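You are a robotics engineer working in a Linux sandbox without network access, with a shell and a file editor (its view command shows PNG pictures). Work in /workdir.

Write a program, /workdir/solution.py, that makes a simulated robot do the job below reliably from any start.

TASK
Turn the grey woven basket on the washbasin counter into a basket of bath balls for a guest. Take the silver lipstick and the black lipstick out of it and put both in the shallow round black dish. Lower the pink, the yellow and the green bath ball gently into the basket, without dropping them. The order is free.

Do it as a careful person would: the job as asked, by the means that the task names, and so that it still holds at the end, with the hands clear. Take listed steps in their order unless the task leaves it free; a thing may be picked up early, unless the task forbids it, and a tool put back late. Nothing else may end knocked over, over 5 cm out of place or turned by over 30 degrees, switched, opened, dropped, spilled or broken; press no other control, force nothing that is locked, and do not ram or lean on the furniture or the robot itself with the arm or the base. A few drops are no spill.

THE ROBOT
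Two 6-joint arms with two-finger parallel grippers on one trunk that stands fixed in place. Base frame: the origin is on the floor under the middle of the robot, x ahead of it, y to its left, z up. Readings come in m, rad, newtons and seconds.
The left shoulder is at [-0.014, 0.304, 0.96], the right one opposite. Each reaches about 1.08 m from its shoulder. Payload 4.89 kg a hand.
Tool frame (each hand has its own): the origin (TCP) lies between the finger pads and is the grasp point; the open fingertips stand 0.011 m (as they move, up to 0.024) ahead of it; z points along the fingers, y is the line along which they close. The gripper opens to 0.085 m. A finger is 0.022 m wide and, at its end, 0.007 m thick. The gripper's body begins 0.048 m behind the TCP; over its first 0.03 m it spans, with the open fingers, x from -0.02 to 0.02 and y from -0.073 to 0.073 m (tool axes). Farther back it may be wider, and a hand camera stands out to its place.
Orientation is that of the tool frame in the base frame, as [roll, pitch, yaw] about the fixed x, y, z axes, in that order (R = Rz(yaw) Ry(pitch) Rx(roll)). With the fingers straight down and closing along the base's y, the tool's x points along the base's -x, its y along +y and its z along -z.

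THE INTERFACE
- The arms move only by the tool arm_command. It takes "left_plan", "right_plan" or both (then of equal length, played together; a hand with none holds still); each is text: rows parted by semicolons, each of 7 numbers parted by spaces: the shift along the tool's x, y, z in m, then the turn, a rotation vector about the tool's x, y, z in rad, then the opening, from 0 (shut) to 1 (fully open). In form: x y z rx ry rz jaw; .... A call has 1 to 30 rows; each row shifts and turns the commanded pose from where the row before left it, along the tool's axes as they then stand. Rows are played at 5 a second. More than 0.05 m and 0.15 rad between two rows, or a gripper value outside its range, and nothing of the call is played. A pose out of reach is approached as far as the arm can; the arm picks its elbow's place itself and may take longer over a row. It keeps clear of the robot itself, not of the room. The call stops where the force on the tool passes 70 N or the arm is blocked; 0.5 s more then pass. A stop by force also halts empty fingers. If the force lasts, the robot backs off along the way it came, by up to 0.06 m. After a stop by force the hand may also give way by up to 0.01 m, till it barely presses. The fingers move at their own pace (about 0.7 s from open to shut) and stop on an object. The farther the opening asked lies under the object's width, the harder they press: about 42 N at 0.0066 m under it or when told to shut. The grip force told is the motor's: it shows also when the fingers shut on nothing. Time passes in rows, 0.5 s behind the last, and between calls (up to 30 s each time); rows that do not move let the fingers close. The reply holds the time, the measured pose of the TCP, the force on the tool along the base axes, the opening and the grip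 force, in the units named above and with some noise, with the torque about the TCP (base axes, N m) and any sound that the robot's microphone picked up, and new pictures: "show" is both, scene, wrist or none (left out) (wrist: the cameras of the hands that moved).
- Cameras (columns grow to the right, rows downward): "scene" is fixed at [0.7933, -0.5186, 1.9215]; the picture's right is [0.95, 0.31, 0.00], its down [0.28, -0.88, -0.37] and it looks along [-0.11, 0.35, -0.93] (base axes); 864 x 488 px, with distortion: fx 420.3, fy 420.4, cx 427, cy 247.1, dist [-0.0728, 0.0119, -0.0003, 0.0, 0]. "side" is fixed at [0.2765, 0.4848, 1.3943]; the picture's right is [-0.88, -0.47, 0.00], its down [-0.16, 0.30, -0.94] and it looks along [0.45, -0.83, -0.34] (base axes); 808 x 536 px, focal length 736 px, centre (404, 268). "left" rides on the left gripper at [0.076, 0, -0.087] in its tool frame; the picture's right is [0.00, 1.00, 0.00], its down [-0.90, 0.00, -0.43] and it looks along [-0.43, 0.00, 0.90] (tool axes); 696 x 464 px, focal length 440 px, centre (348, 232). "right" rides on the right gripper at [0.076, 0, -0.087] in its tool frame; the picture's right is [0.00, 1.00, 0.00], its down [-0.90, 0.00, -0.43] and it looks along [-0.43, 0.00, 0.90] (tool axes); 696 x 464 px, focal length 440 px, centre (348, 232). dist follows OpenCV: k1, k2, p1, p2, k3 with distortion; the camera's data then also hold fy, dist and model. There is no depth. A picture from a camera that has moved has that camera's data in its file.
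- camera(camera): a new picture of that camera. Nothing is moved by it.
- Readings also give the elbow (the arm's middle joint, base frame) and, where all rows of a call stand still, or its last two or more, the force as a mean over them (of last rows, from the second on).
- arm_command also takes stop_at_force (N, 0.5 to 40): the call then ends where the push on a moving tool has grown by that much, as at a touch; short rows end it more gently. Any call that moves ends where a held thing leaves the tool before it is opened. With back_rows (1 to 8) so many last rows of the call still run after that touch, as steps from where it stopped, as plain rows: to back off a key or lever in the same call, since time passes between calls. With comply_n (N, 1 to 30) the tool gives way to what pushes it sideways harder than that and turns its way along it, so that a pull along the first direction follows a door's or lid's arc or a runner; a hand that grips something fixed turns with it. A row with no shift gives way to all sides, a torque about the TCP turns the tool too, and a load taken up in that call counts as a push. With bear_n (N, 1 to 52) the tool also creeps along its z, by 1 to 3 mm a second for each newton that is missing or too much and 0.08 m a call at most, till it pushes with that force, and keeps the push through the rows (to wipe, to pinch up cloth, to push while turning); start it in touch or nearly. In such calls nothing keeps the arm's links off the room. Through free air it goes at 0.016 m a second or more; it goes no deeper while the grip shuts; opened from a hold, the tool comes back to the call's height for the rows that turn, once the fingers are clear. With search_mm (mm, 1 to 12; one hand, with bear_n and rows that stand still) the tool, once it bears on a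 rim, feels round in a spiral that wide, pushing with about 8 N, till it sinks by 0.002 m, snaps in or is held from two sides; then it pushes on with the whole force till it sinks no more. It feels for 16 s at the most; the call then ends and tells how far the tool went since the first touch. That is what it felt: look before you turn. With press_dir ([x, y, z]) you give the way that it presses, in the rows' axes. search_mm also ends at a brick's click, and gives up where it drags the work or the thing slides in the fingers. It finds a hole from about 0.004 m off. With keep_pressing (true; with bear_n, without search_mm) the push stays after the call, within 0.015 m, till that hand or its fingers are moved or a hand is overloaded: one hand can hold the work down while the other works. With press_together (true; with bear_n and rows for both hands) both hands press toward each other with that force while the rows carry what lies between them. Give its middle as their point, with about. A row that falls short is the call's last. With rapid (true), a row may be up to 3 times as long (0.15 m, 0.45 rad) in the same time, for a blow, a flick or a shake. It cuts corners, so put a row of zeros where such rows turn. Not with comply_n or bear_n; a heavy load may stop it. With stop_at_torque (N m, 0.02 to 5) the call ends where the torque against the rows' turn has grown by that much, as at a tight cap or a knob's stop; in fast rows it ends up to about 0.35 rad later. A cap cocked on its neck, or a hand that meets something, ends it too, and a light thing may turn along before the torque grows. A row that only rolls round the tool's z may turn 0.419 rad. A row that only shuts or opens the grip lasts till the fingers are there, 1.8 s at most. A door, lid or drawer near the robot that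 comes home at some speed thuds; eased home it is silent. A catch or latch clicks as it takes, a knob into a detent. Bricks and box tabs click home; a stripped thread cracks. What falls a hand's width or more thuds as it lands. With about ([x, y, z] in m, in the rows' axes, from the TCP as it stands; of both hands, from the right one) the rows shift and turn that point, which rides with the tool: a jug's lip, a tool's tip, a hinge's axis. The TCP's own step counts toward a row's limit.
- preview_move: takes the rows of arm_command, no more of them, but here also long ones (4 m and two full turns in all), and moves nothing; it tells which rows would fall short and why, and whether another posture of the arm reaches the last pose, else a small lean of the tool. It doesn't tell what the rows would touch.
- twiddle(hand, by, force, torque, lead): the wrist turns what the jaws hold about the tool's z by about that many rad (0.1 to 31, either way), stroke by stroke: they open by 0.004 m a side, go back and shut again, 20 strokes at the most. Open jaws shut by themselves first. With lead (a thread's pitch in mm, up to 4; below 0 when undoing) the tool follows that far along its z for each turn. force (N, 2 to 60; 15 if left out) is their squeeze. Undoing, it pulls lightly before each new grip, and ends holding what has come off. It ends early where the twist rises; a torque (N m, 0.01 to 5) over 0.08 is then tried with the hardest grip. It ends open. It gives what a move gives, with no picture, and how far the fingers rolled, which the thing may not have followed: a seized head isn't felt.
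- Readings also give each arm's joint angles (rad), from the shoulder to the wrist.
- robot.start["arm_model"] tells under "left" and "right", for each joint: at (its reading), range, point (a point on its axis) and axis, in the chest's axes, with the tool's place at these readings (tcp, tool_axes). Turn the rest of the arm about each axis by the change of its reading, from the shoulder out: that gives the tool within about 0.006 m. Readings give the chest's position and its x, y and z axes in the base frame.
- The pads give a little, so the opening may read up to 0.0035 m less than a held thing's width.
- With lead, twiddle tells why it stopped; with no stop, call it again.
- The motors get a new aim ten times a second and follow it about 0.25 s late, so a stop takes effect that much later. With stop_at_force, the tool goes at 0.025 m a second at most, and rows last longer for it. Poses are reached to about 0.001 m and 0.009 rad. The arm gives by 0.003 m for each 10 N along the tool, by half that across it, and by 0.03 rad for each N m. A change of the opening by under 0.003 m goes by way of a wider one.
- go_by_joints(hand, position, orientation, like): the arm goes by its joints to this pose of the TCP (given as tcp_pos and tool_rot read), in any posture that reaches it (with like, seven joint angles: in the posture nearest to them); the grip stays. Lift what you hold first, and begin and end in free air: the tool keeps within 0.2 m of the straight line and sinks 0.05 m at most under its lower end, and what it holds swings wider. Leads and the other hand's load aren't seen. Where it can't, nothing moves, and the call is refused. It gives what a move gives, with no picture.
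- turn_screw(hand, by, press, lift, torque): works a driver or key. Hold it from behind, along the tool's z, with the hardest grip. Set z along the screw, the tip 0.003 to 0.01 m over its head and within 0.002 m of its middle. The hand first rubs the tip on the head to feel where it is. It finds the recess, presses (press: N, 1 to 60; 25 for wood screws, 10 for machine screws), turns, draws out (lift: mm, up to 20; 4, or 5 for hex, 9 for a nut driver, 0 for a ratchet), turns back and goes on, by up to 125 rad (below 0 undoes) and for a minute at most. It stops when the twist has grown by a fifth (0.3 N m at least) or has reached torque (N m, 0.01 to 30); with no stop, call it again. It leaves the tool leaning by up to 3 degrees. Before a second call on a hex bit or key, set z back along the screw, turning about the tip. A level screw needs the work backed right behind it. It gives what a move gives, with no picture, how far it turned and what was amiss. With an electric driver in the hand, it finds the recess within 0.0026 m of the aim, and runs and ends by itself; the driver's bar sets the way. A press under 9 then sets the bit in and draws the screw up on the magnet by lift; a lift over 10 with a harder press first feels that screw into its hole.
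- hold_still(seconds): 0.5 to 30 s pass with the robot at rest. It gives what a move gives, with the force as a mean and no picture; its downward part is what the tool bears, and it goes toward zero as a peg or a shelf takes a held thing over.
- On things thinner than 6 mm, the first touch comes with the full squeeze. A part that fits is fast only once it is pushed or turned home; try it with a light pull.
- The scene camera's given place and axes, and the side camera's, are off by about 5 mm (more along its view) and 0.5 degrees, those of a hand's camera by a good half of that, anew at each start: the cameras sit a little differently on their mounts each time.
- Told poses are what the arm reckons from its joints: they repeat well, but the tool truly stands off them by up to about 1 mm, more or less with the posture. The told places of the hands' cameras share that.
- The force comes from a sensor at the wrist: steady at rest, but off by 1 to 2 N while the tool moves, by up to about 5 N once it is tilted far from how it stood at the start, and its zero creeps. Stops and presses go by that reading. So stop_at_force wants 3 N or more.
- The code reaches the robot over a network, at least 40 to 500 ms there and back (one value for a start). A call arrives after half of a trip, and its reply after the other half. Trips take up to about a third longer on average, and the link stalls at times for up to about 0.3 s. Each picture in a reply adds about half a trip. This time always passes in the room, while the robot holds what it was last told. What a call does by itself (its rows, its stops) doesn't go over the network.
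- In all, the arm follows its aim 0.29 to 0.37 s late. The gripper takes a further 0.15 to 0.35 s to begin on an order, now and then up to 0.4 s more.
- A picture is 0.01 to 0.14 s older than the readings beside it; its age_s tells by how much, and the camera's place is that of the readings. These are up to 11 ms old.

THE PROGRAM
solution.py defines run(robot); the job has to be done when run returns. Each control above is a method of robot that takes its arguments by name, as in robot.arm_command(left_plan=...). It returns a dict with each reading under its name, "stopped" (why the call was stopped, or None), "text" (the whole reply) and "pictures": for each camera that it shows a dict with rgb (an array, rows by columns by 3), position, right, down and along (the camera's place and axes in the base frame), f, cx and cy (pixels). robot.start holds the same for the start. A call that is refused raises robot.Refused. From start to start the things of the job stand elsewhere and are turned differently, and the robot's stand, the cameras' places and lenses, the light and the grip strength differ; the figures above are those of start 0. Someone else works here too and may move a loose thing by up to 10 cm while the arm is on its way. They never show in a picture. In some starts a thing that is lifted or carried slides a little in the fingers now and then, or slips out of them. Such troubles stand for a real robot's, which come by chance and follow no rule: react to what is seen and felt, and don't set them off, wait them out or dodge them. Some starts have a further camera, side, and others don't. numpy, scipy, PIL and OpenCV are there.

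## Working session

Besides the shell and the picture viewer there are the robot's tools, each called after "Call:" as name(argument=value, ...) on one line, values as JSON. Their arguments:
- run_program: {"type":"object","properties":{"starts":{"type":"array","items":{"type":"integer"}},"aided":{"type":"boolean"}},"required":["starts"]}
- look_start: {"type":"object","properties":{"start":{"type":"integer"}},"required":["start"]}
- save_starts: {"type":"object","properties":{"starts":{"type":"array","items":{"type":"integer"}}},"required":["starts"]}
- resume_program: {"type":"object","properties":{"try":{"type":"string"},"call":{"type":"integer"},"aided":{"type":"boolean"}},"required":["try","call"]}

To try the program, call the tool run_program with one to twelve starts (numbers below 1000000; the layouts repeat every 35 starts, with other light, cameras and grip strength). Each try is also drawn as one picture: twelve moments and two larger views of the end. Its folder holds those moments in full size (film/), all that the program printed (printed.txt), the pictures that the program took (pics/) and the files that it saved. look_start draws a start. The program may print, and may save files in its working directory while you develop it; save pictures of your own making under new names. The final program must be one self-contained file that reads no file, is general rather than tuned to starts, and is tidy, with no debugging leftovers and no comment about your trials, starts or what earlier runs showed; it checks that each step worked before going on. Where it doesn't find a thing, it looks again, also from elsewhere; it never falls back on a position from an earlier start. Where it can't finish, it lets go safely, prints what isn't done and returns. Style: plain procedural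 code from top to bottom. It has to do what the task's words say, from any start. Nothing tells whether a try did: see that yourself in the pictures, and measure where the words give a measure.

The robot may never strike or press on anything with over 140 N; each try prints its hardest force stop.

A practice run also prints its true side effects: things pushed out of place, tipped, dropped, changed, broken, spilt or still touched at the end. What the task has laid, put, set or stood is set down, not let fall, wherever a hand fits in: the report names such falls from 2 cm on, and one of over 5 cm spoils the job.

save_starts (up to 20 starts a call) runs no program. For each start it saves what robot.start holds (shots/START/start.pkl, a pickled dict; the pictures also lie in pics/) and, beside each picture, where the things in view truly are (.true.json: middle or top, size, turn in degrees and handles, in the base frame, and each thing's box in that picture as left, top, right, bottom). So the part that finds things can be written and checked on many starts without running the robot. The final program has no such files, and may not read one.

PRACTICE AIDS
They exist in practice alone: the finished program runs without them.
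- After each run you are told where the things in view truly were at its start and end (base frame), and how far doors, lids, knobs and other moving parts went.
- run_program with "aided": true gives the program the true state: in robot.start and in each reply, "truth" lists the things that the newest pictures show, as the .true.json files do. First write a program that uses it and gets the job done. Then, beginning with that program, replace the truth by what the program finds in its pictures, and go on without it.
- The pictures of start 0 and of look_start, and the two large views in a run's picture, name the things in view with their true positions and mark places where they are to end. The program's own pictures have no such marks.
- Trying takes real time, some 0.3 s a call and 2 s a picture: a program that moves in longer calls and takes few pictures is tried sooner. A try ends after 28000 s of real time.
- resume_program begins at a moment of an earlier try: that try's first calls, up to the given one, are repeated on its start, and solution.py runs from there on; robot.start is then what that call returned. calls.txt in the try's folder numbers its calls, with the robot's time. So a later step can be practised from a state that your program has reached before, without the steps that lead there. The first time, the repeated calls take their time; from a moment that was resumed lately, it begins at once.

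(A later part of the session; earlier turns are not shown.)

```bash
cd /workdir && cat src/e_task.py
```

```text
# ---------------------------------------------------------------- the job

def sticks_to_move(job):
    return [stick for stick in job.sticks if not in_dish(job, stick.mean(0))]


def balls_to_move(job):
    return [colour for colour, ball in job.balls.items() if not in_basket(job, ball)]


def look_at(job, target, distance):
    """Take a hand camera to a clear pose over the target, a new one each time, and look."""
    turns = hand_turns(combinations(headings(24), np.radians([-15, 0, 15]), np.radians([-30, -15, 0, 15, 30])))
    sight = turns @ unit(np.array([-0.33, 0.0, 0.94]))
    cameras = target - distance * sight
    places = cameras - turns @ CAMERA_PLACE
    cost = 3 * np.arccos(-sight[:, 2]) + sum(np.linalg.norm(cameras - view, axis=-1) < 0.06 for view in job.views)
    views = []
    for hand in [job.hand] if job.load else job.arms:
        slack, gap = clearance(job, hand, places, turns, job.width[hand], load=job.load.spheres if job.load else ())
        views.append(choice(hand, places, turns, cost + strain(job, hand, places, turns, np.where(gap > 0.02, slack, -1))))
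    view = cheapest(views, "look from")
    take_over(job, view.hand)
    travel(job, view.place, view.turn)
    job.views = job.views[-3:] + [view.place + view.turn @ CAMERA_PLACE]
    look(job)


def missing(job):
    """Names of the things whose place is not known."""
    held = job.load.colour or "lipstick" if job.load else None
    names = [name for name in ("basket", "dish") if getattr(job, name) is None]
    names += [colour + " bath ball" for colour in COLOURS if colour not in job.balls and colour != held]
    return names + ["lipstick"] * (2 - len(job.sticks) - (held == "lipstick"))


def post_unsure(job):
    return job.dish is not None and np.ptp(job.posts, axis=0).max() > 0.015


def survey(job):
    """Look over the counter, from more and more places while something is missing or unsure."""
    job.surveying = True
    for u, v, distance in SURVEY_POINTS:
        look_at(job, at_height(to_base(job.counter, (u, v)), COUNTER_Z), distance)
        if job.basket is not None and "lipstick" in missing(job):
            look_at(job, at_height(job.basket, RIM_Z), 0.22)
        if job.dish is not None and ("lipstick" in missing(job) or post_unsure(job)):
            look_at(job, at_height(job.dish, COUNTER_Z + POST_HEIGHT / 2), 0.24)
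        if not (missing(job) or job.doubt or post_unsure(job)):
            break
    job.surveying, job.unfound = False, len(missing(job))


def hover_over(job, plan, pose=None):
    """Go over the planned pose, look and plan anew, until the new plan is for the spot that was looked at."""
    pose, before = pose or plan(), None
    for _ in range(5):
        if pose is None:
            break
        take_over(job, pose.hand)
        if not job.load and job.width[job.hand] != pose.opening:
            set_opening(job, pose.opening)
        travel(job, at_height(pose.place + pose.entry, pose.hover), pose.turn)
        if before and pose.hand == before.hand and apart(pose.place, before.place) < 0.02:
            return pose
        look(job)
        if job.basket is None or job.dish is None:
            break
        before, pose = pose, plan()
    raise Setback("the things are not where they were")


def lower(job, *places):
    """Go down by way of these places, slowly to the last, until a touch; returns the height left over it."""
    for place in places:
        slow = place is places[-1]
        if move(job, place, step=0.002 if slow else 0.005, touch=3 if slow else 4):
            break
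    return job.aim[job.hand][0][2] - places[-1][2]


def rise(job, height):
    """Go straight up to a height, slowly at first."""
    place = job.aim[job.hand][0]
    if place[2] < height - 0.04:
        move(job, place + 0.03 * UP, step=0.008)
    if place[2] < height - 0.001:
        move(job, at_height(place, height), step=0.02)


def holding(job):
    return abs(job.reading[job.hand + "_opening"] - job.load.width) < 0.008


def pick_up(job, plan):
    grasp = hover_over(job, lambda: plan(job))
    if lower(job, grasp.place + 0.004 * UP, grasp.place) > 0.002:
        raise Setback("the fingers met something on the way down")
    job.load = grasp.load
    if 0.04 < set_opening(job, 0.0) < 2 * BALL_RADIUS - 0.0024 and job.load.colour:
        set_opening(job, grasp.opening)
        move(job, grasp.place + 0.003 * grasp.turn[:, 2], step=0.002, touch=3)
        set_opening(job, 0.0)
    if not holding(job):
        job.load = None
        set_opening(job, grasp.opening)
        raise Setback("the grip missed")
    job.sticks = [stick for stick in job.sticks if stick is not job.load.source]
    job.balls.pop(job.load.colour, None)
    rise(job, job.load.carry)


def let_go(job, opening):
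    """Open the hand, note where the thing was left, and draw the hand up."""
    place, turn = job.aim[job.hand]
    if job.load.colour:
        job.balls[job.load.colour] = at_height(place + turn @ job.load.spheres[0, :3], FLOOR_Z + BALL_MIDDLE)
    else:
        job.sticks.append(place + job.load.ends @ turn.T)
    job.load = None
    set_opening(job, opening)
    rise(job, EMPTY_HOVER)


def put_stick(job):
    pose = hover_over(job, lambda: cheapest([plan_stick_place(job, job.hand, job.load)], "set the lipstick down"))
    dish = job.dish
    if not move(job, pose.place + 0.02 * UP, step=0.005, touch=4):
        look(job)
        if job.dish is None or apart(job.dish, dish) > 0.008:
            raise Setback("the dish has moved")
        move(job, pose.place - 0.01 * UP, step=0.002, touch=3)
    if not -0.009 < job.aim[job.hand][0][2] - pose.place[2] < 0.018:
        raise Setback("the lipstick did not come to rest where it should")
    let_go(job, pose.opening)
    look(job)


def put_ball(job):
    pose = hover_over(job, lambda: cheapest([basket_place(job, job.hand, job.load.up)], "lower the ball"))
    to_rim = RIM_Z - FLOOR_Z - BALL_MIDDLE - pose.lift
    depth = 0.004 if pose.lift < 0.002 else 0.001
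    way = [pose.place + max(to_rim - 0.03, 0.004) * UP, pose.place - depth * UP]
    if pose.entry.any():
        way.insert(0, pose.place + pose.entry + max(to_rim - 0.006, 0.008) * UP)
    lift = lower(job, *way) + pose.lift - depth
    if lift > min(max(0.015, pose.lift + 0.004) + 0.003 * len(job.failed_poses), 0.046):
        raise Setback("the ball could not be lowered nearer than %.0f mm to the basket's floor" % (1000 * lift))
    let_go(job, pose.opening)
    look_at(job, at_height(job.basket, RIM_Z), 0.2)


def make_room(job, push):
    push = hover_over(job, lambda: plan_push(job), push)
    job.pushes += 1
    if lower(job, push.place + 0.004 * UP, push.place) > 0.002:
        raise Setback("the fingers met something in the basket")
    move(job, push.place + push.shift, step=0.003, touch=7)
    push.ball += job.aim[job.hand][0] - push.place - 0.003 * unit(push.shift)
    move(job, job.aim[job.hand][0] - 0.002 * unit(push.shift))
    rise(job, push.hover)
    look_at(job, at_height(job.basket, RIM_Z), 0.2)


def shift_basket(job, shift):
    """Slide the basket by its wall."""
    job.shifts += 1
    grasp = hover_over(job, lambda: cheapest([rim_grasp(job, shift)], "slide the basket"))
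    if lower(job, grasp.place + 0.004 * UP, grasp.place) > 0.002:
        raise Setback("the fingers met something at the basket's wall")
    if set_opening(job, 0.0) > 0.001:
        move(job, grasp.place + shift + 0.001 * UP, step=0.003, touch=12)
    made = at_height(job.aim[job.hand][0] - grasp.place, 0)
    for thing in [*job.sticks, *job.balls.values()]:
        thing += made * np.all(in_basket(job, thing))
    job.basket, job.shifted = job.basket + made, job.shifted + made
    set_opening(job, grasp.opening)
    rise(job, grasp.hover)
    look_at(job, at_height(job.basket, RIM_Z), 0.22)


def next_step(job):
    """Do what comes next, going by what was last seen. Tells whether there was anything to do."""
    if job.surveying or len(missing(job)) > job.unfound:
        survey(job)
    elif job.basket is None or job.dish is None:
        raise Setback("the basket or the dish is not to be seen")
    elif job.load:
        (put_ball if job.load.colour else put_stick)(job)
    elif balls_to_move(job) and job.shifts < 4 and (shift := plan_shift(job)) is not None:
        shift_basket(job, shift)
    elif sticks_to_move(job):
        pick_up(job, plan_stick)
    elif balls_to_move(job) and job.pushes < 6 and (push := plan_push(job)):
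        make_room(job, push)
    elif balls_to_move(job):
        pick_up(job, plan_ball)
    elif np.linalg.norm(job.shifted) > SMALL_SHIFT:
        shift_basket(job, -job.shifted * (1 - 0.01 / np.linalg.norm(job.shifted)))
    else:
        survey(job)
        return bool(sticks_to_move(job) or balls_to_move(job))
    return True


def recover(job, setback):
    """After a setback: find out whether the load is still held, and draw the hand up."""
    print("Setback:", setback)
    job.failed_poses.append(job.aim[job.hand])
    job.surveying = True
    job.reading = job.robot.hold_still(seconds=1.0)
    if job.load and not holding(job):
        job.load = None
    try:
        rise(job, job.load.carry if job.load else EMPTY_HOVER)
    except Setback as further:
        print("Setback:", further)


def begin(robot):
    start = robot.start
    arms = {hand: read_arm(start, hand) for hand in ("right", "left")}
    home = {hand: measured_pose(start, hand) for hand in arms}
    resting = {}
    for hand, other in (("right", "left"), ("left", "right")):
        place, turn = home[other]
        _, _, spheres, radii = posture(arms[other], place[None], turn[None])
        resting[hand] = np.vstack([np.c_[spheres[0], radii][::2], np.r_[place - 0.05 * turn[:, 2], 0.11]]).astype(np.float32)
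    return SimpleNamespace(
        robot=robot, reading=start, hand="right", arms=arms, home=home, aim=dict(home), resting=resting,
        width=dict.fromkeys(arms, FULL_OPENING), load=None, views=[], surveying=True, unfound=0, pushes=0, shifts=0, shifted=np.zeros(3), failed_poses=[],
        counter=None, doubt=0.025, mountings={}, whites={hand: [] for hand in arms}, post_votes=None, basket=None, dish=None, posts=[], balls={}, sticks=[])


def set_aside(job):
    """Put what is held down on a free part of the counter."""
    spots = to_base(job.counter, combinations(np.arange(-0.48, -0.2, 0.04), np.arange(-0.32, -0.05, 0.04)))
    pose = cheapest([set_down_pose(job, job.hand, job.load, spots, COUNTER_Z, np.zeros(len(spots)))], "set the load aside")
    travel(job, at_height(pose.place, pose.hover), pose.turn)
    lower(job, pose.place + 0.01 * UP, pose.place - 0.008 * UP)
    let_go(job, pose.opening)


def finish(job):
    """Leave the hands empty and clear of the counter, and say what is not done."""
    for _ in range(3):
        try:
            if job.load:
                set_aside(job)
            travel(job, *job.home[job.hand])
            break
        except Setback as setback:
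            recover(job, setback)
    undone = ["the %s was not found" % name for name in missing(job)]
    undone += ["a lipstick is not in the dish" for _ in sticks_to_move(job)]
    undone += ["the %s bath ball is not in the basket" % colour for colour in balls_to_move(job)]
    undone += ["the basket is not back in its place"] * bool(np.linalg.norm(job.shifted) > SMALL_SHIFT)
    undone += ["the hand still holds something"] * bool(job.load)
    print("Not done: " + "; ".join(undone) if undone else "Done: the lipsticks are in the dish, the balls in the basket.")


def run(robot):
    job = begin(robot)
    first_look(job)
    if job.counter is None:
        print("Not done: no camera shows the washbasin counter, so nothing was moved.")
        return
    for _ in range(60):
        held = job.load
        try:
            if len(job.failed_poses) > 7 or not next_step(job):
                break
            if held and not job.load:
                job.failed_poses = []
        except Setback as setback:
            recover(job, setback)
    finish(job)
```

```bash
cd /workdir && cat src/b3_see.py
```

```text
# ---------------------------------------------------------------- finding things

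def pixel_size(view, z):
    """The width that a pixel covers at height z, about the middle of the picture."""
    return (view.position[2] - z) / max(-view.axes[2, 2], 0.5) / view.focal


def ground_spots(job, view, z, spacing):
    """The places at height z over the free part of the counter that every so many pixels show."""
    rows, columns = np.nonzero(view.seen[::spacing, ::spacing])
    spots = (spacing * (columns + 1j * rows) - view.centre) / view.focal
    rays = unit(np.c_[spots.real, spots.imag, np.ones(len(spots))] @ view.axes.T)
    rays = rays[rays[:, 2] < -0.6]
    places = view.position + rays * (z - view.position[2]) / rays[:, 2:]
    on_counter = np.all(to_local(job.counter, places) > np.negative(COUNTER_SIZE), -1) & (basin_gap(job, places) > 0)
    return places[on_counter & (room_gap(job, places) > 0)]


def past_basket(job, view, points):
    """Whether the camera sees points past the walls of the basket."""
    if job.basket is None:
        return np.ones(points.shape[:-1], bool)
    to_rim = np.maximum(RIM_Z - points[..., 2:], 0) / (view.position[2] - points[..., 2:]) * (view.position - points)
    inside = [in_basket(job, points + share * to_rim) for share in (0, 0.5, 1)]
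    return (inside[0] == inside[1]) & (inside[0] == inside[2])


def colours_at(view, points):
    """The colours at those points that are in view, as logarithms and against the colour of the counter."""
    spots = pixels(view, points)
    return sample(view.colour, spots)[(sample(view.seen, spots) > 0) & view.open_to(points)] - view.white


def share_of(tests):
    return np.sum(tests) / (len(tests) + 1)


def can_miss(job, view, point):
    """Whether a thing that does not show at this point counts as gone: it would be seen from well above.

    After repeated setbacks only a survey decides that, so that one poor view cannot block the job.
    """
    sight = view.position - point
    return (job.surveying or len(job.failed_poses) < 2) and 0.72 * np.linalg.norm(sight) < sight[2] < 0.5


def hide(view, points):
    spots = pixels(view, points).ravel()
    hull = cv2.convexHull(np.c_[spots.real, spots.imag].astype(np.int32))
    cv2.fillConvexPoly(view.seen, hull, 0)
    cv2.polylines(view.seen, [hull], True, 0, 9)


def camera_mounting(reading, hand):
    """How far a hand's camera is shifted and rolled from its told place, from where it sees the open fingers."""
    place, turn = measured_pose(reading, hand)
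    view = read_view(reading["pictures"][hand])
    outline = (place + pad_outline() @ turn.T - view.position) @ view.axes
    view.position, view.axes = np.zeros(3), np.eye(3)
    shifts = np.arange(-8, 9) * 0.0012
    pads = fit(view, lambda poses: moved_by(poses, outline) + poses[:, 3, None, None, None] * UP,
               combinations(shifts, shifts, [-0.008, 0, 0.008], shifts), [0.0012, 0.0012, 0.006, 0.0012], 4, keep=8)[0]
    return pads.pose if pads.score > 0.5 else np.zeros(4)


def find_counter(view):
    """The counter's frame from a picture of the room, or None: first the basin within reach, then the edges."""
    outline, pixel = counter_outline(), 0.012 * view.focal / (view.position[2] - COUNTER_Z)
    seeds = combinations(np.arange(0, 1.2, 0.012), np.arange(-1.2, 1.2, 0.012), headings(12)[:6])
    basins = fit(view, lambda poses: moved_by(poses, outline[:64:2]), seeds[apart(seeds, (0, 0)) < 1.15],
                 [0.012, 0.012, 0.3], pixel, keep=8)
    seeds = [(*basin.pose[:2], np.arctan2(basin.pose[1], basin.pose[0]) + turn)
             for basin in basins for turn in np.radians(np.arange(-90, 90, 2))]
    best = fit(view, lambda poses: moved_by(poses, outline), seeds, [0.008, 0.008, 0.02], 0.7 * pixel, keep=10)[0]
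    if best.score > 0.45 and best.share > 0.2:
        return np.r_[to_base(best.pose, np.negative(BASIN_MIDDLE)), best.pose[2]]
    return None


def see_counter(job, view):
    """Correct the counter's frame, which the fixed cameras give only roughly."""
    outline, shifts = counter_outline(), np.arange(-8, 9) * 0.005
    seeds = np.r_[to_base(job.counter, BASIN_MIDDLE), job.counter[2]] + combinations(shifts, shifts, 1.5 * shifts)
    best = fit(view, lambda poses: moved_by(poses, outline), seeds, [0.004, 0.004, 0.008],
               0.005 / pixel_size(view, COUNTER_Z), keep=8)[0]
    if best.score > 0.42 and best.share > 0.15:
        job.counter, job.doubt = np.r_[to_base(best.pose, np.negative(BASIN_MIDDLE)), best.pose[2]], 0.0


def basket_near(view, frame):
    """The best fit of the basket near a frame, with the score of its weakest side in view."""
    shifts = np.arange(-2, 3) * 0.003
    best = fit(view, lambda poses: basket_outlines(view, poses), frame + combinations(shifts, shifts, [0]),
               [0.001, 0.001, 0.015], 0.001 / pixel_size(view, RIM_Z), keep=9, pull=0.001, anchor=frame)[0]
    scores, shares = match(view, basket_outlines(view, best.pose[None]).reshape(2, 4, -1, 2, 3), 3)
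    best.weakest = np.min(scores.max(0), where=shares.min(0) > 0.5, initial=1)
    return best


def see_basket(job, view):
    def dark(best):
        return share_of(colours_at(view, moved_by(best.pose[None], rim_outline(-0.004, 8))[0, :, 0])[:, 0] < 0) > 0.55

    if job.basket is not None:
        best = basket_near(view, job.basket)
        if best.share > 0.55 and best.score > 0.33 and best.weakest > 0.3:
            job.basket = best.pose
        elif best.share > 0.5 and (best.score < 0.25 or best.weakest < 0.15) and can_miss(job, view, at_height(job.basket, RIM_Z)):
            job.basket = None
    if job.basket is None:
        size, outline = 5 * pixel_size(view, RIM_Z), rim_outline(BASKET_WALL / 2, 5)
        seeds = [(x, y, turn) for x, y, _ in ground_spots(job, view, RIM_Z, 10) for turn in headings(60)[:30]]
        rough = fit(view, lambda poses: moved_by(poses, outline), seeds, [size, size, 0.05], 8, keep=6, least_share=0.75)
        found = sorted((basket_near(view, each.pose) for each in rough), key=lambda best: -best.score)
        job.basket = next((best.pose for best in found
                           if best.share > 0.8 and best.score > 0.38 and best.weakest > 0.35 and dark(best)), None)


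def see_dish(job, view):
    def dark(best):
        inside = colours_at(view, at_height(best.pose[:2] + (DISH_RADIUS - 0.009) * ring(32), rim))
        return share_of(inside[:, 1] < -0.5) > 0.5

    def shape(poses):
        return pieces(at_height(poses[:, None, :2] + circle(DISH_RADIUS, 48), rim))

    rim = COUNTER_Z + DISH_HEIGHT
    size = pixel_size(view, rim)
    if job.dish is not None:
        best = fit(view, shape, job.dish, [0.002, 0.002], 0.002 / size, past=True)[0]
        if best.score > 0.48 and best.share > 0.5 and dark(best):
            job.dish = best.pose
        elif best.share > 0.5 and (best.score < 0.36 or not dark(best)) and can_miss(job, view, at_height(job.dish, rim)):
            job.dish = None
    if job.dish is None:
        job.post_votes = np.zeros((2, len(POST_PLACES)))
        found = fit(view, shape, ground_spots(job, view, rim, 5)[:, :2], [5 * size] * 2, 5, keep=4, past=True, least_share=0.5)
        job.dish = next((best.pose for best in found if best.score > 0.52 and best.share > 0.5 and dark(best)), None)
    if job.dish is not None:
        see_post(job, view)


def see_post(job, view):
    """Add up, for each place round the dish's rim, how much it looks like the foot of a dark upright post."""
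    feet, tops = (at_height(job.dish + POST_PLACES, COUNTER_Z + height) for height in (DISH_HEIGHT + 0.005, POST_HEIGHT - 0.005))
    score, share = match(view, pieces(*rod_sides(view, feet, tops, POST_RADIUS, 12)), 3, past=True)
    light = np.array([share_of(colours_at(view, line)[:, 1] > -0.2) for line in np.linspace(feet, tops, 12, axis=1)])
    weight = share * np.minimum(np.abs(pixels(view, tops) - pixels(view, feet)), 120)
    job.post_votes += weight * (score - light), weight
    belief = (job.post_votes[0] + 20) / (job.post_votes[1] + 40)
    job.posts = list(job.dish + POST_PLACES[belief > belief.max() - 0.1])


def tint_misfits(colours):
    """How unlike each of the balls these colours are; under 1 is a match. Shade makes a colour warmer."""
    tints = -np.diff(colours, axis=-1)[..., None, :] - list(BALL_TINTS.values())
    return np.hypot(tints @ (0.88, -0.47) / 0.055, (tints @ (0.47, 0.88) - 0.05) / 0.15)


def ball_misfits(view, centre):
    """How unlike each of the balls a place looks. A ball is lighter than its surroundings; glare has no tint."""
    face = colours_at(view, np.vstack([sphere_rims(view, centre[None], share * BALL_RADIUS)[0] for share in (0.3, 0.6, 0.85)]))
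    around = colours_at(view, sphere_rims(view, centre[None], 1.25 * BALL_RADIUS)[0])
    if len(face) < 30 or share_of(around[:, 1] < np.percentile(face[:, 1], 70) - 0.15) < 0.4:
        return np.full(len(COLOURS), 9.0)
    face = face[(face[:, 1] > -0.9) & (face[:, 1] > np.percentile(face[:, 1], 70) - 0.5)]
    tinted = face[np.max(face + view.white, -1) < GLARE]
    return np.median(tint_misfits(tinted), 0) if len(tinted) > 10 else np.full(len(COLOURS), 0.9 if len(face) > 20 else 9.0)


def see_balls(job, view):
    def shape(poses):
        return ball_outlines(view, poses)

    level = COUNTER_Z + BALL_MIDDLE
    spots, size = ground_spots(job, view, level + 0.003, 5), 5 * pixel_size(view, level)
    colours = sample(view.colour, pixels(view, spots))
    spots = spots[(tint_misfits(colours - view.white).min(-1) < 1) & (colours[:, 1] > view.white[1] - 0.5) | (colours.max(-1) > GLARE)]
    seeds = np.vstack([spots + height * unit(view.position - spots) for height in (0, 0.012, 0.03)])
    found = [best for best in fit(view, shape, seeds, [size, size, 0.003], 5, keep=10, past=True, least_share=0.4) if best.score > 0.5]
    shifts = combinations(np.arange(-4, 5) * 0.002, np.arange(-4, 5) * 0.002, [0, 0.006])
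    for ball in job.balls.values():
        near = fit(view, shape, ball + shifts, [0.002, 0.002, 0.002], 5, past=True, pull=0.001, anchor=ball)
        found += [best for best in near if best.score > 0.33]
    centres, costs = [], []
    for best in sorted(found, key=lambda each: -each.score):
        misfits = ball_misfits(view, best.pose)
        alone = all(np.linalg.norm(best.pose - centre) > 0.035 for centre in centres)
        if best.share > 0.45 and alone and misfits.min() < 1 and -0.02 < best.pose[2] - level < 0.07:
            centres.append(best.pose)
            costs.append([misfit - 0.5 * (name in job.balls and apart(best.pose, job.balls[name]) < 0.015)
                          + 9 * bool(job.load and job.load.colour == name) for name, misfit in zip(COLOURS, misfits)])
    for name, ball in list(job.balls.items()):
        in_view = match(view, shape(ball[None]), 1, past=True)[1][0] > 0.75
        if in_view and can_miss(job, view, ball) and ball_misfits(view, ball).min() > 1.3:
            del job.balls[name]
    for row, column in zip(*linear_sum_assignment(np.minimum(np.reshape(costs, (-1, len(COLOURS))), 2))):
        if costs[row][column] < 1.2:
            centre = centres[row]
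            rest = FLOOR_Z + BALL_MIDDLE if in_basket(job, centre) else level
            if centre[2] < rest + 0.008 or not in_basket(job, centre):
                centre = centre + (rest - centre[2]) * (centre - view.position) / (centre - view.position)[2]
            job.balls = {name: ball for name, ball in job.balls.items() if apart(ball, centre) > 0.015}
            job.balls[COLOURS[column]] = centre


def golden(view, stick):
    """The share of a lipstick's base that shows gold."""
    axis = unit(stick[1] - stick[0])
    base = discs(stick[0] + np.linspace(0.003, 0.028, 12)[:, None] * axis, np.tile(axis, (12, 1)), STICK_RADIUS, 24)
    return share_of(colours_at(view, base.reshape(-1, 3)) @ (1, 0, -1) > 0.5)


def see_sticks(job, view):
    def upright(tops):
        return tops[:, None] - np.array([STICK_LENGTH * UP, 0 * UP])

    size, kept = pixel_size(view, STICK_TOP_Z), []
    for stick in job.sticks:
        best = fit(view, lambda poses: stick_outlines(view, stick + poses[:, None]), np.zeros(3), [0.002, 0.002, 0], 0.002 / size, past=True)[0]
        if best.score > 0.52 and best.share > 0.6:
            kept.append(stick + best.pose)
        elif best.score > 0.38 or best.share < 0.8 or not can_miss(job, view, stick[1]):
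            kept.append(stick)
    job.sticks = kept
    if "lipstick" in missing(job):
        found = fit(view, lambda poses: stick_outlines(view, upright(poses)), ground_spots(job, view, STICK_TOP_Z, 4),
                    [4 * size, 4 * size, 0], 4, keep=8, past=True, least_share=0.6)
        for best in found:
            best.stick = upright(best.pose[None])[0]
            best.score += 0.2 * min(golden(view, best.stick) / 0.05, 1)
        for best in sorted(found, key=lambda each: -each.score):
            clear = all(rod_gap(best.stick.mean(0), *stick) > 0.016 for stick in job.sticks)
            if best.score > 0.74 and best.share > 0.6 and clear and "lipstick" in missing(job):
                job.sticks.append(best.stick)


def look(job):
    """Take a picture with the working hand, and bring what is known of the things up to date."""
    view = read_view(job.robot.camera(camera=job.hand)["pictures"][job.hand], job.mountings[job.hand])
    place, turn = measured_pose(job.reading, job.hand)
    width = job.reading[job.hand + "_opening"]
    finger = finger_points(round(width, 3))
    pad = combinations([-0.011, 0.011], [width / 2], [tip_ahead(width), -0.035])
    for side in (1, -1):
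        hide(view, place + np.vstack([finger[finger[:, 1] > 0], pad]) * (1, side, 1) @ turn.T)
    if job.load:
        hide(view, sphere_rims(view, place + job.load.spheres[:, :3] @ turn.T, job.load.spheres[0, 3] + 0.004))
    if job.doubt:
        see_counter(job, view)
    view.open_to = lambda points: past_basket(job, view, points)
    ground = ground_spots(job, view, COUNTER_Z, 8)
    colours = sample(view.colour, pixels(view, ground[view.open_to(ground)]))
    if len(colours) > 150:
        job.whites[job.hand].append(np.percentile(colours, 60, axis=0))
    whites = np.array(job.whites[job.hand] or [np.percentile(view.colour, 60, axis=(0, 1))])
    view.white = np.median(whites - whites[:, 1:2], 0) + whites[-1, 1]
    for see in (see_basket, see_dish, see_balls, see_sticks):
        see(job, view)


def first_look(job):
    """Calibrate the hand cameras and find the counter, with any camera that shows it."""
    job.mountings = {hand: camera_mounting(job.robot.start, hand) for hand in job.arms}
    for camera in 2 * [name for name in ("scene", "side", "right", "left") if name in job.robot.start["pictures"]]:
        job.counter = find_counter(read_view(job.robot.camera(camera=camera)["pictures"][camera]))
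        if job.counter is not None:
            return
```

```bash
cd /workdir && cat src/b1_match.py src/b2_shapes.py; cat src/z_log.py; cat fake.py
```

```text
# ---------------------------------------------------------------- matching outlines to pictures

def read_view(picture, mounting=(0, 0, 0, 0)):
    """A picture made ready for matching. Pixels are complex numbers, and edges carry twice their angle."""
    axes = Rotation.from_euler("z", mounting[2]).as_matrix() @ [picture["right"], picture["down"], picture["along"]]
    rgb = picture["rgb"].astype(np.float32)
    slopes = []
    for blur in (1.2, 4.0):
        smooth = cv2.GaussianBlur(np.log(rgb + 70), (0, 0), blur)
        slopes.append((cv2.Sobel(smooth, -1, 1, 0) + 1j * cv2.Sobel(smooth, -1, 0, 1)) / 8)
    slope = np.sqrt(np.mean(slopes[0] ** 2, -1)) + 1e-9
    faint = max(2.0 * np.median(np.abs(slope)), 0.004)
    ridges = cv2.Canny(*((100 * part / faint).astype(np.int16) for part in (slope.real, slope.imag)), 80, 80, L2gradient=True)
    crisp = np.maximum(np.mean((slopes[0] - slopes[1]) * slopes[0].conj(), -1).real / np.abs(slope), 0)
    edges = (ridges > 0) * crisp ** 2 / (crisp ** 2 + faint ** 2) * (slope / np.abs(slope)) ** 2
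    parts = np.dstack([edges.real, edges.imag]).astype(np.float32)
    seen = np.zeros(rgb.shape[:2], np.uint8)
    seen[3:-3, 3:-3] = 1
    return SimpleNamespace(
        position=picture["position"] - np.delete(mounting, 2) @ axes, axes=axes.T, focal=picture["f"],
        centre=picture["cx"] + 1j * picture["cy"], bend=np.zeros(2) if picture.get("dist") is None else picture["dist"][:2],
        edges={blur: (cv2.GaussianBlur(parts, (0, 0), blur) * 2.5 * blur).view(np.complex64)[..., 0] for blur in BLURS},
        colour=np.log(cv2.GaussianBlur(rgb, (0, 0), 1.5) + 4), seen=seen)


def pixels(view, points):
    local = (np.asarray(points, np.float32) - view.position.astype(np.float32)) @ view.axes.astype(np.float32)
    spot = (local[..., 0] + np.complex64(1j) * local[..., 1]) / np.maximum(local[..., 2], 0.001)
    square = np.minimum(np.abs(spot) ** 2, 3)
    return spot * (view.focal * (1 + square * (view.bend[0] + square * view.bend[1]))) + view.centre


def sample(image, spots):
    rows = np.clip(spots.imag + 0.5, 0, image.shape[0] - 1).astype(np.int32)
    return image[rows, np.clip(spots.real + 0.5, 0, image.shape[1] - 1).astype(np.int32)]


def pieces(*lines):
    """Cut lines, each given by its points, into straight pieces: an array of piece, end and coordinate."""
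    return np.concatenate([np.stack([line[..., :-1, :], line[..., 1:, :]], -2) for line in lines], -3)


def circle(radii, count):
    return (radii * ring(count))[np.arange(count + 1) % count]


def match(view, outlines, blur, past=False):
    """For many outlines: how well the parts in view lie on edges (1 at best), and what share is in view."""
    ends = pixels(view, outlines)
    middle, along = (ends[..., 0] + ends[..., 1]) / 2, ends[..., 1] - ends[..., 0]
    length = np.minimum(np.abs(along), view.focal) + 1e-6
    agreement = -(sample(view.edges[blur], middle) * (along.conj() / length) ** 2).real
    seen = sample(view.seen, middle) * length
    if past:
        seen *= view.open_to(outlines.mean(-2))
    whole = length.sum(-1)
    return np.sum(np.clip(agreement, -0.5, 1) * seen, -1) / (seen.sum(-1) + 0.1 * whole), seen.sum(-1) / whole


def fit(view, shape, seeds, steps, pixel, keep=1, past=False, least_share=0.0, pull=0.0, anchor=0.0):
    """Find the poses in which a shape fits the picture, best first, each with its score and its share in view.

    The best few seeds are improved in ever finer steps; pixel is the size of the first steps in the picture.
    With past, what the basket hides does not count. pull draws a pose toward the anchor.
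    """
    def scores(poses, size):
        blur = min(BLURS, key=lambda value: abs(np.log(value / (0.6 * size))))
        parts = [match(view, shape(part), blur, past) for part in np.array_split(poses, len(poses) // 2000 + 1)]
        score, share = np.concatenate(parts, 1)
        away = np.sum(((poses - anchor) / np.maximum(steps, 1e-6)) ** 2, -1)
        return score - np.maximum(least_share - share, 0) - pull * away, score, share

    if not len(seeds):
        return []
    seeds, steps, poses = np.atleast_2d(seeds), np.asarray(steps), []
    merit = scores(seeds, pixel)[0]
    while len(poses) < keep and np.isfinite(merit.max()):
        poses.append(seeds[np.argmax(merit)])
        merit[np.all(np.abs(seeds - poses[-1]) <= 2.5 * steps + 1e-9, -1)] = -np.inf
    poses, moves = np.array(poses), combinations(*([0, -1, 1] if step else [0] for step in steps)) * steps
    for scale in np.repeat(0.5 ** np.arange(max(np.log2(pixel), 0) + 2), 3):
        near = poses[:, None] + scale * moves
        merit = scores(near.reshape(-1, len(steps)), scale * pixel)[0].reshape(len(poses), -1)
        poses = near[np.arange(len(poses)), np.argmax(merit, 1)]
    merit, score, share = scores(poses, 2.5)
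    return [SimpleNamespace(pose=poses[row], score=score[row], share=share[row]) for row in np.argsort(-merit)]


def moved_by(frames, outline):
    """An outline of local x, y and height, put in many frames (x, y, turn)."""
    flat = to_base(frames.T[:, :, None, None], outline)
    return at_height(flat, outline[..., 2])


# ---------------------------------------------------------------- outlines

def pad_outline():
    """The edges of the open hand's fingers that its camera sees, in the tool frame."""
    lines = [((11, 44.1, -26), (11, 44.1, 5), 9), ((11, 49, -26), (11, 49, 5), 9), ((11, 52.6, -26), (11, 52.6, -7), 6),
             ((7, 42.6, 11), (-7, 42.6, 11), 5), ((-11, 42.6, 7), (-11, 42.6, -27), 7)]
    lines += 3 * [((11, 44, -26.8), (11, 48, -26.8), 3), ((11, 42, 7.3), (11, 48, 7.3), 4),
                  ((11, 49.3, -1.2), (11, 50.8, -1.2), 2), ((11, 42, -30.2), (11, 44.5, -30.2), 2)]
    lines = [np.linspace(*line) for line in lines] + 2 * [np.c_[np.full(5, 11), (50.8, -33.7) + 5.9 * ring(20)[:5]]]
    return pieces(*(line * (1, side, 1) / 1000 for line in lines for side in (1, -1)))


def counter_outline():
    """The basin and the four edges of the counter, about the basin's middle."""
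    corners = np.array([(0, 0), (0, 1), (1, 1), (1, 0), (0, 0)]) * -np.array(COUNTER_SIZE) - BASIN_MIDDLE
    edges = [at_height(np.linspace(a, b, int(apart(a, b) / 0.025)), COUNTER_Z) for a, b in zip(corners, corners[1:])]
    return pieces(*2 * [at_height(circle(np.array(BASIN_RADII), 64), COUNTER_Z + 0.008)], *edges)


def rim_outline(margin, count):
    """A rectangle round the basket's opening, without the rounded corners."""
    corners = np.array([(1, 1), (-1, 1), (-1, -1), (1, -1), (1, 1)]) * (BASKET_INNER + margin)
    sides = [np.linspace(0.94 * a + 0.06 * b, 0.06 * a + 0.94 * b, count + 1) for a, b in zip(corners, corners[1:])]
    return pieces(*at_height(sides, RIM_Z))


def basket_outlines(view, frames):
    """The rim's inner edge, and of each side the edge that stands out against what lies behind it."""
    inner = moved_by(frames, rim_outline(0, 12))
    outward = unit(np.cross(inner[..., 1:, :] - inner[..., :1, :], UP))
    far = np.sum((view.position - inner[..., :1, :]) * outward, -1, keepdims=True) < 0
    return np.concatenate([inner, inner + BASKET_WALL * far * outward], 1)


def discs(centres, axes, radii, count):
    """Circles about many centres, each square to its axis."""
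    first = unit(np.cross(axes, (0.6, 0.8, 0.01)))
    spokes = circle(1, count)
    return centres[:, None] + np.reshape(radii, (-1, 1, 1)) * (spokes @ np.stack([first, np.cross(axes, first)], 1))


def sphere_rims(view, centres, radius):
    sight = centres - view.position
    share = np.minimum(radius ** 2 / np.sum(sight ** 2, -1), 0.9)
    return discs(centres - share[:, None] * sight, unit(sight), radius * np.sqrt(1 - share), 32)


def ball_outlines(view, centres):
    """A bath ball is fuller toward its flat foot than toward its top."""
    spokes = (sphere_rims(view, centres, BALL_RADIUS) - centres[:, None]) / BALL_RADIUS
    radii = np.interp(spokes[..., 2], *BALL_PROFILE)
    return pieces(centres[:, None] + 0.0015 * UP + spokes * radii[..., None])


def rod_sides(view, starts, ends, radius, count):
    aside = radius * unit(np.cross(ends - starts, ends - view.position))
    return [np.linspace(starts + side * aside, ends + side * aside, count + 1, axis=1) for side in (1, -1)]


def stick_outlines(view, sticks):
    """The top and the sides of the caps of many lipsticks, each given by its bottom and its top."""
    tops, axes = sticks[:, 1], unit(sticks[:, 1] - sticks[:, 0])
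    return pieces(discs(tops, axes, CAP_RADIUS, 20), *rod_sides(view, tops - CAP_LENGTH * axes, tops, CAP_RADIUS, 8))


import pickle, time, builtins
def print(*a):
    t=' '.join(str(x) for x in a)
    with open('log.txt','a') as f: f.write(t+'\n')
    if FAKE or t.startswith(('Setback','Done','Not done')): builtins.print(t)
class Logged:
    def __init__(s, robot): s.r=robot; s.start=robot.start; s.Refused=robot.Refused; s.n=0; s.log=[]; s.job=None; s.t0=time.process_time()
    def note(s,name,r,kw):
        s.n+=1; j=s.job; h=j.hand if j else 'right'
        if name=='camera':
            p=r['pictures'][kw['camera']]; q=dict(p); q['rgb']=cv2.imencode('.png',p['rgb'])[1]
            s.log.append(dict(call=s.n,camera=kw['camera'],picture=q,truth=r.get('truth'),reading={k:v for k,v in j.reading.items() if k not in('pictures','truth')},
                 state=pickle.dumps({k:getattr(j,k) for k in vars(j) if k not in('robot','reading')})))
            if not FAKE: pickle.dump(s.log,open('looks.pkl','wb'))
            print('#%d camera %s'%(s.n,kw['camera'])); return r
        extra=[l for l in r['text'].split('\n') if not l.startswith(('left_','right_','chest','clock','right joints','left joints'))]
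        if VERBOSE or extra: print('#%d t%.1f cpu%.0f'%(s.n,r['clock'],time.process_time()-s.t0),name[:4],h[0],np.round(r[h+'_tcp_pos'],4).tolist(),np.degrees(r[h+'_tool_rot']).round().tolist(),'F',r[h+'_contact_force'],'w',r[h+'_opening'],[e[:110] for e in extra] or '')
        return r
    def arm_command(s,**kw): return s.note('arm',s.r.arm_command(**kw),kw)
    def hold_still(s,**kw): return s.note('hold',s.r.hold_still(**kw),kw)
    def camera(s,**kw): return s.note('camera',s.r.camera(**kw),kw)
VERBOSE=True; FAKE=False
_begin=begin
def begin(robot):
    w=Logged(robot); job=_begin(w); w.job=job
    if not FAKE: pickle.dump(robot.start,open('start.pkl','wb'))
    return job
def _trace(name):
    f=globals()[name]
    def g(job,*a,**k):
        t=time.process_time()
        if name not in PLANS: print('==',name,*[getattr(x,'__name__','') for x in a])
        r=f(job,*a,**k)
        if name in PLANS and r is not None:
            ang=np.degrees(Rotation.from_matrix(r.turn).as_euler('ZXY' )); b=job.basket
            lean=np.degrees(np.arccos(-r.turn[2,2]*.999999))
            print('   ',name,r.hand,r.place.round(4),'lean %.0f cost %.2f'%(lean,r.cost),'lift %.1f'%(r.lift*1000) if hasattr(r,'lift') else '','fc %.1f'%r.forecast if hasattr(r,'forecast') else '','%.1fs'%(time.process_time()-t))
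        return r
    g.__name__=name; globals()[name]=g
_ps=plan_shift
def plan_shift(job):
    t=time.process_time(); g=_ps(job); print('    freedom %d'%np.exp(freedom(job,np.zeros(3))+1e-9),'' if g is None else 'shift %s -> %d'%(to_local((0,0,job.counter[2]),g).round(3),np.exp(freedom(job,g)+1e-9)),'%.0fs'%(time.process_time()-t)); return g
PLANS=('plan_stick','plan_ball','plan_push','basket_place')
for _n in PLANS+('survey','pick_up','put_stick','put_ball','make_room','shift_basket','recover'): _trace(_n)
_look=look
def look(job):
    t=time.process_time(); _look(job); T=job.robot.log[-1]['truth'] or []; msg=[]
    place=job.aim[job.hand][0]
    for x in T:
        n=x.get('name',x.get('kind','')); c=np.array(x.get('centre',[0,0,0]))
        if 'woven basket' in n and job.basket is not None: msg.append('bk %.0f'%(1e3*apart(job.basket,c)))
        if 'ring dish' in n and job.dish is not None: msg.append('di %.0f'%(1e3*apart(job.dish,c)))
        if 'fizzer' in n and not (job.load and np.linalg.norm(c-place)<.04): msg.append('b %.0f'%min([999]+[1e3*apart(o,c) for o in job.balls.values()]))
        if 'lipstick' in n and not (job.load and np.linalg.norm(c-place)<.06): msg.append('s %.0f'%min([999]+[1e3*apart(o.mean(0),c) for o in job.sticks]))
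    print('    saw[%d]'%(len(job.robot.log)-1),' '.join(msg),'posts',len(job.posts),'MISSING %s'%missing(job) if missing(job) else '','doubt' if job.doubt else '','%.1fs'%(time.process_time()-t))
import sys, time, numpy as np, tl, io, contextlib, traceback
from scipy.spatial.transform import Rotation as Rot
import fake_sol as S
S.FAKE=True
class Fake:
    class Refused(Exception): pass
    def __init__(s,n):
        s.start=tl.load(n); s.T=[dict(t,centre=np.array(t['centre'])) for t in tl.truth(n) if t['name'] in('bath fizzer','lipstick','ring dish','woven basket')]
        b=[t for t in s.T if t['name']=='woven basket'][0]; s.T=[t for t in s.T if t['name']!='lipstick']
        for q in ((.042,-.02),(.011,.024)): s.T.append(dict(name='lipstick',centre=S.at_height(S.to_base([*b['centre'][:2],np.radians(b['yaw'])],q),.887),size=[.02,.02,.067],tilt=0))
        s.start['truth']=s.truth(); s.pose={h:S.measured_pose(s.start,h) for h in('left','right')}; s.w={h:.085 for h in s.pose}; s.held=None; s.rim=False; s.t=0; s.falls=[]; s.hands=set()
    def truth(s): return [dict(t,centre=list(t['centre'])) for t in s.T]
    def reply(s,stop=None):
        r=dict(stopped=stop,text='',clock=s.t)
        for h,(p,R) in s.pose.items():
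            r[h+'_tcp_pos']=p; r[h+'_tool_rot']=Rot.from_matrix(R).as_euler('xyz'); r[h+'_opening']=s.w[h]; r[h+'_contact_force']=0
        return r
    def hold_still(s,seconds): return s.reply()
    def camera(s,camera):
        p,R=s.pose[camera]
        return dict(truth=s.truth(),pictures={camera:dict(rgb=np.zeros((2,2,3),np.uint8),position=p+R@[.076,0,-.087],right=R[:,1],down=R@[-.9,0,-.43],along=R@[-.43,0,.9],f=440,cx=348,cy=232)})
    def arm_command(s,left_plan=None,right_plan=None,stop_at_force=None,show=None):
        h='left' if left_plan else 'right'; rows=[list(map(float,r.split())) for r in (left_plan or right_plan).split(';')]; s.hands.add(h)
        assert len(rows)<=30
        for r in rows:
            assert np.linalg.norm(r[:3])<=.05 and np.linalg.norm(r[3:6])<=.15,r
            p,R=s.pose[h]; d=R@r[:3]; p=p+d; R=R@Rot.from_rotvec(r[3:6]).as_matrix(); s.pose[h]=(p,R); s.t+=.2; w=r[6]*.085
            b=[t for t in s.T if t['name']=='woven basket'][0]; fr=[*b['centre'][:2],np.radians(b['yaw'])]; tip=p+R[:,2]*.022
            if w==0 and s.held is None and (s.rim or s.w[h]>0 and tip[2]<.935 and abs(np.max(np.abs(S.to_local(fr,tip))-S.BASKET_INNER)-.002)<.004):
                s.rim=True; s.w[h]=.003; Q=R@Rot.from_rotvec(r[3:6]).as_matrix().T; Q=R@Q.T
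                for t in s.T:
                    if t is b or np.all(np.abs(S.to_local(fr,t['centre']))<S.BASKET_INNER): z=t['centre'][2]; t['centre']=p+Q@(t['centre']-(p-d)); t['centre'][2]=z
                b['yaw']+=np.degrees(np.arctan2(Q[1,0],Q[0,0])); continue
            s.rim=False
            if s.held is None:
                near=[t for t in s.T if t['name'] in('bath fizzer','lipstick') and np.linalg.norm(t['centre']+[0,0,.028*(t['name']=='lipstick')]-(p+R[:,2]*.015))<.016]
                if w==0 and s.w[h]>0 and near: s.held=(near[0],(near[0]['centre']-p)@R); s.w[h]=near[0]['size'][0]; s.base=near[0]['centre'][2]+(.004 if near[0]['name']!='lipstick' else .001)
                else: s.w[h]=w
                if w==0 and s.held is None:
                    tip=p+R[:,2]*.022
                    for t in s.T:
                        if t['name']=='bath fizzer' and abs(d[2])<1e-4 and np.linalg.norm(t['centre']-tip)<.036 and d@(t['centre']-tip)>0: t['centre']=t['centre']+d*[1,1,0]
            if s.held is not None:
                t,o=s.held; t['centre']=p+R@o
                if w>0: s.falls.append(round((t['centre'][2]-s.base)*1000)); t['centre'][2]=s.base; s.held=None; s.w[h]=w
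                elif stop_at_force and d[2]<0 and t['centre'][2]<s.base: 
                    s.pose[h]=(p+[0,0,s.base-t['centre'][2]],R); return s.reply('touch')
        s.t+=.5
        return s.reply()
if __name__=='__main__':
    S.VERBOSE=False
    for n in map(int,sys.argv[1:]):
        f=Fake(n); t=time.time(); out=io.StringIO()
        with contextlib.redirect_stdout(out):
            try: S.run(f)
            except Exception: traceback.print_exc(file=out)
        open('/tmp/fake_%d.txt'%n,'w').write(out.getvalue()); L=out.getvalue().strip().split('\n')
        print(n,'cpu %.0f sim %.0f'%(time.time()-t,f.t),f.hands,'falls',f.falls,[l[9:] for l in L if l.startswith('Setback')][:3],L[-1][:150],flush=True)
```

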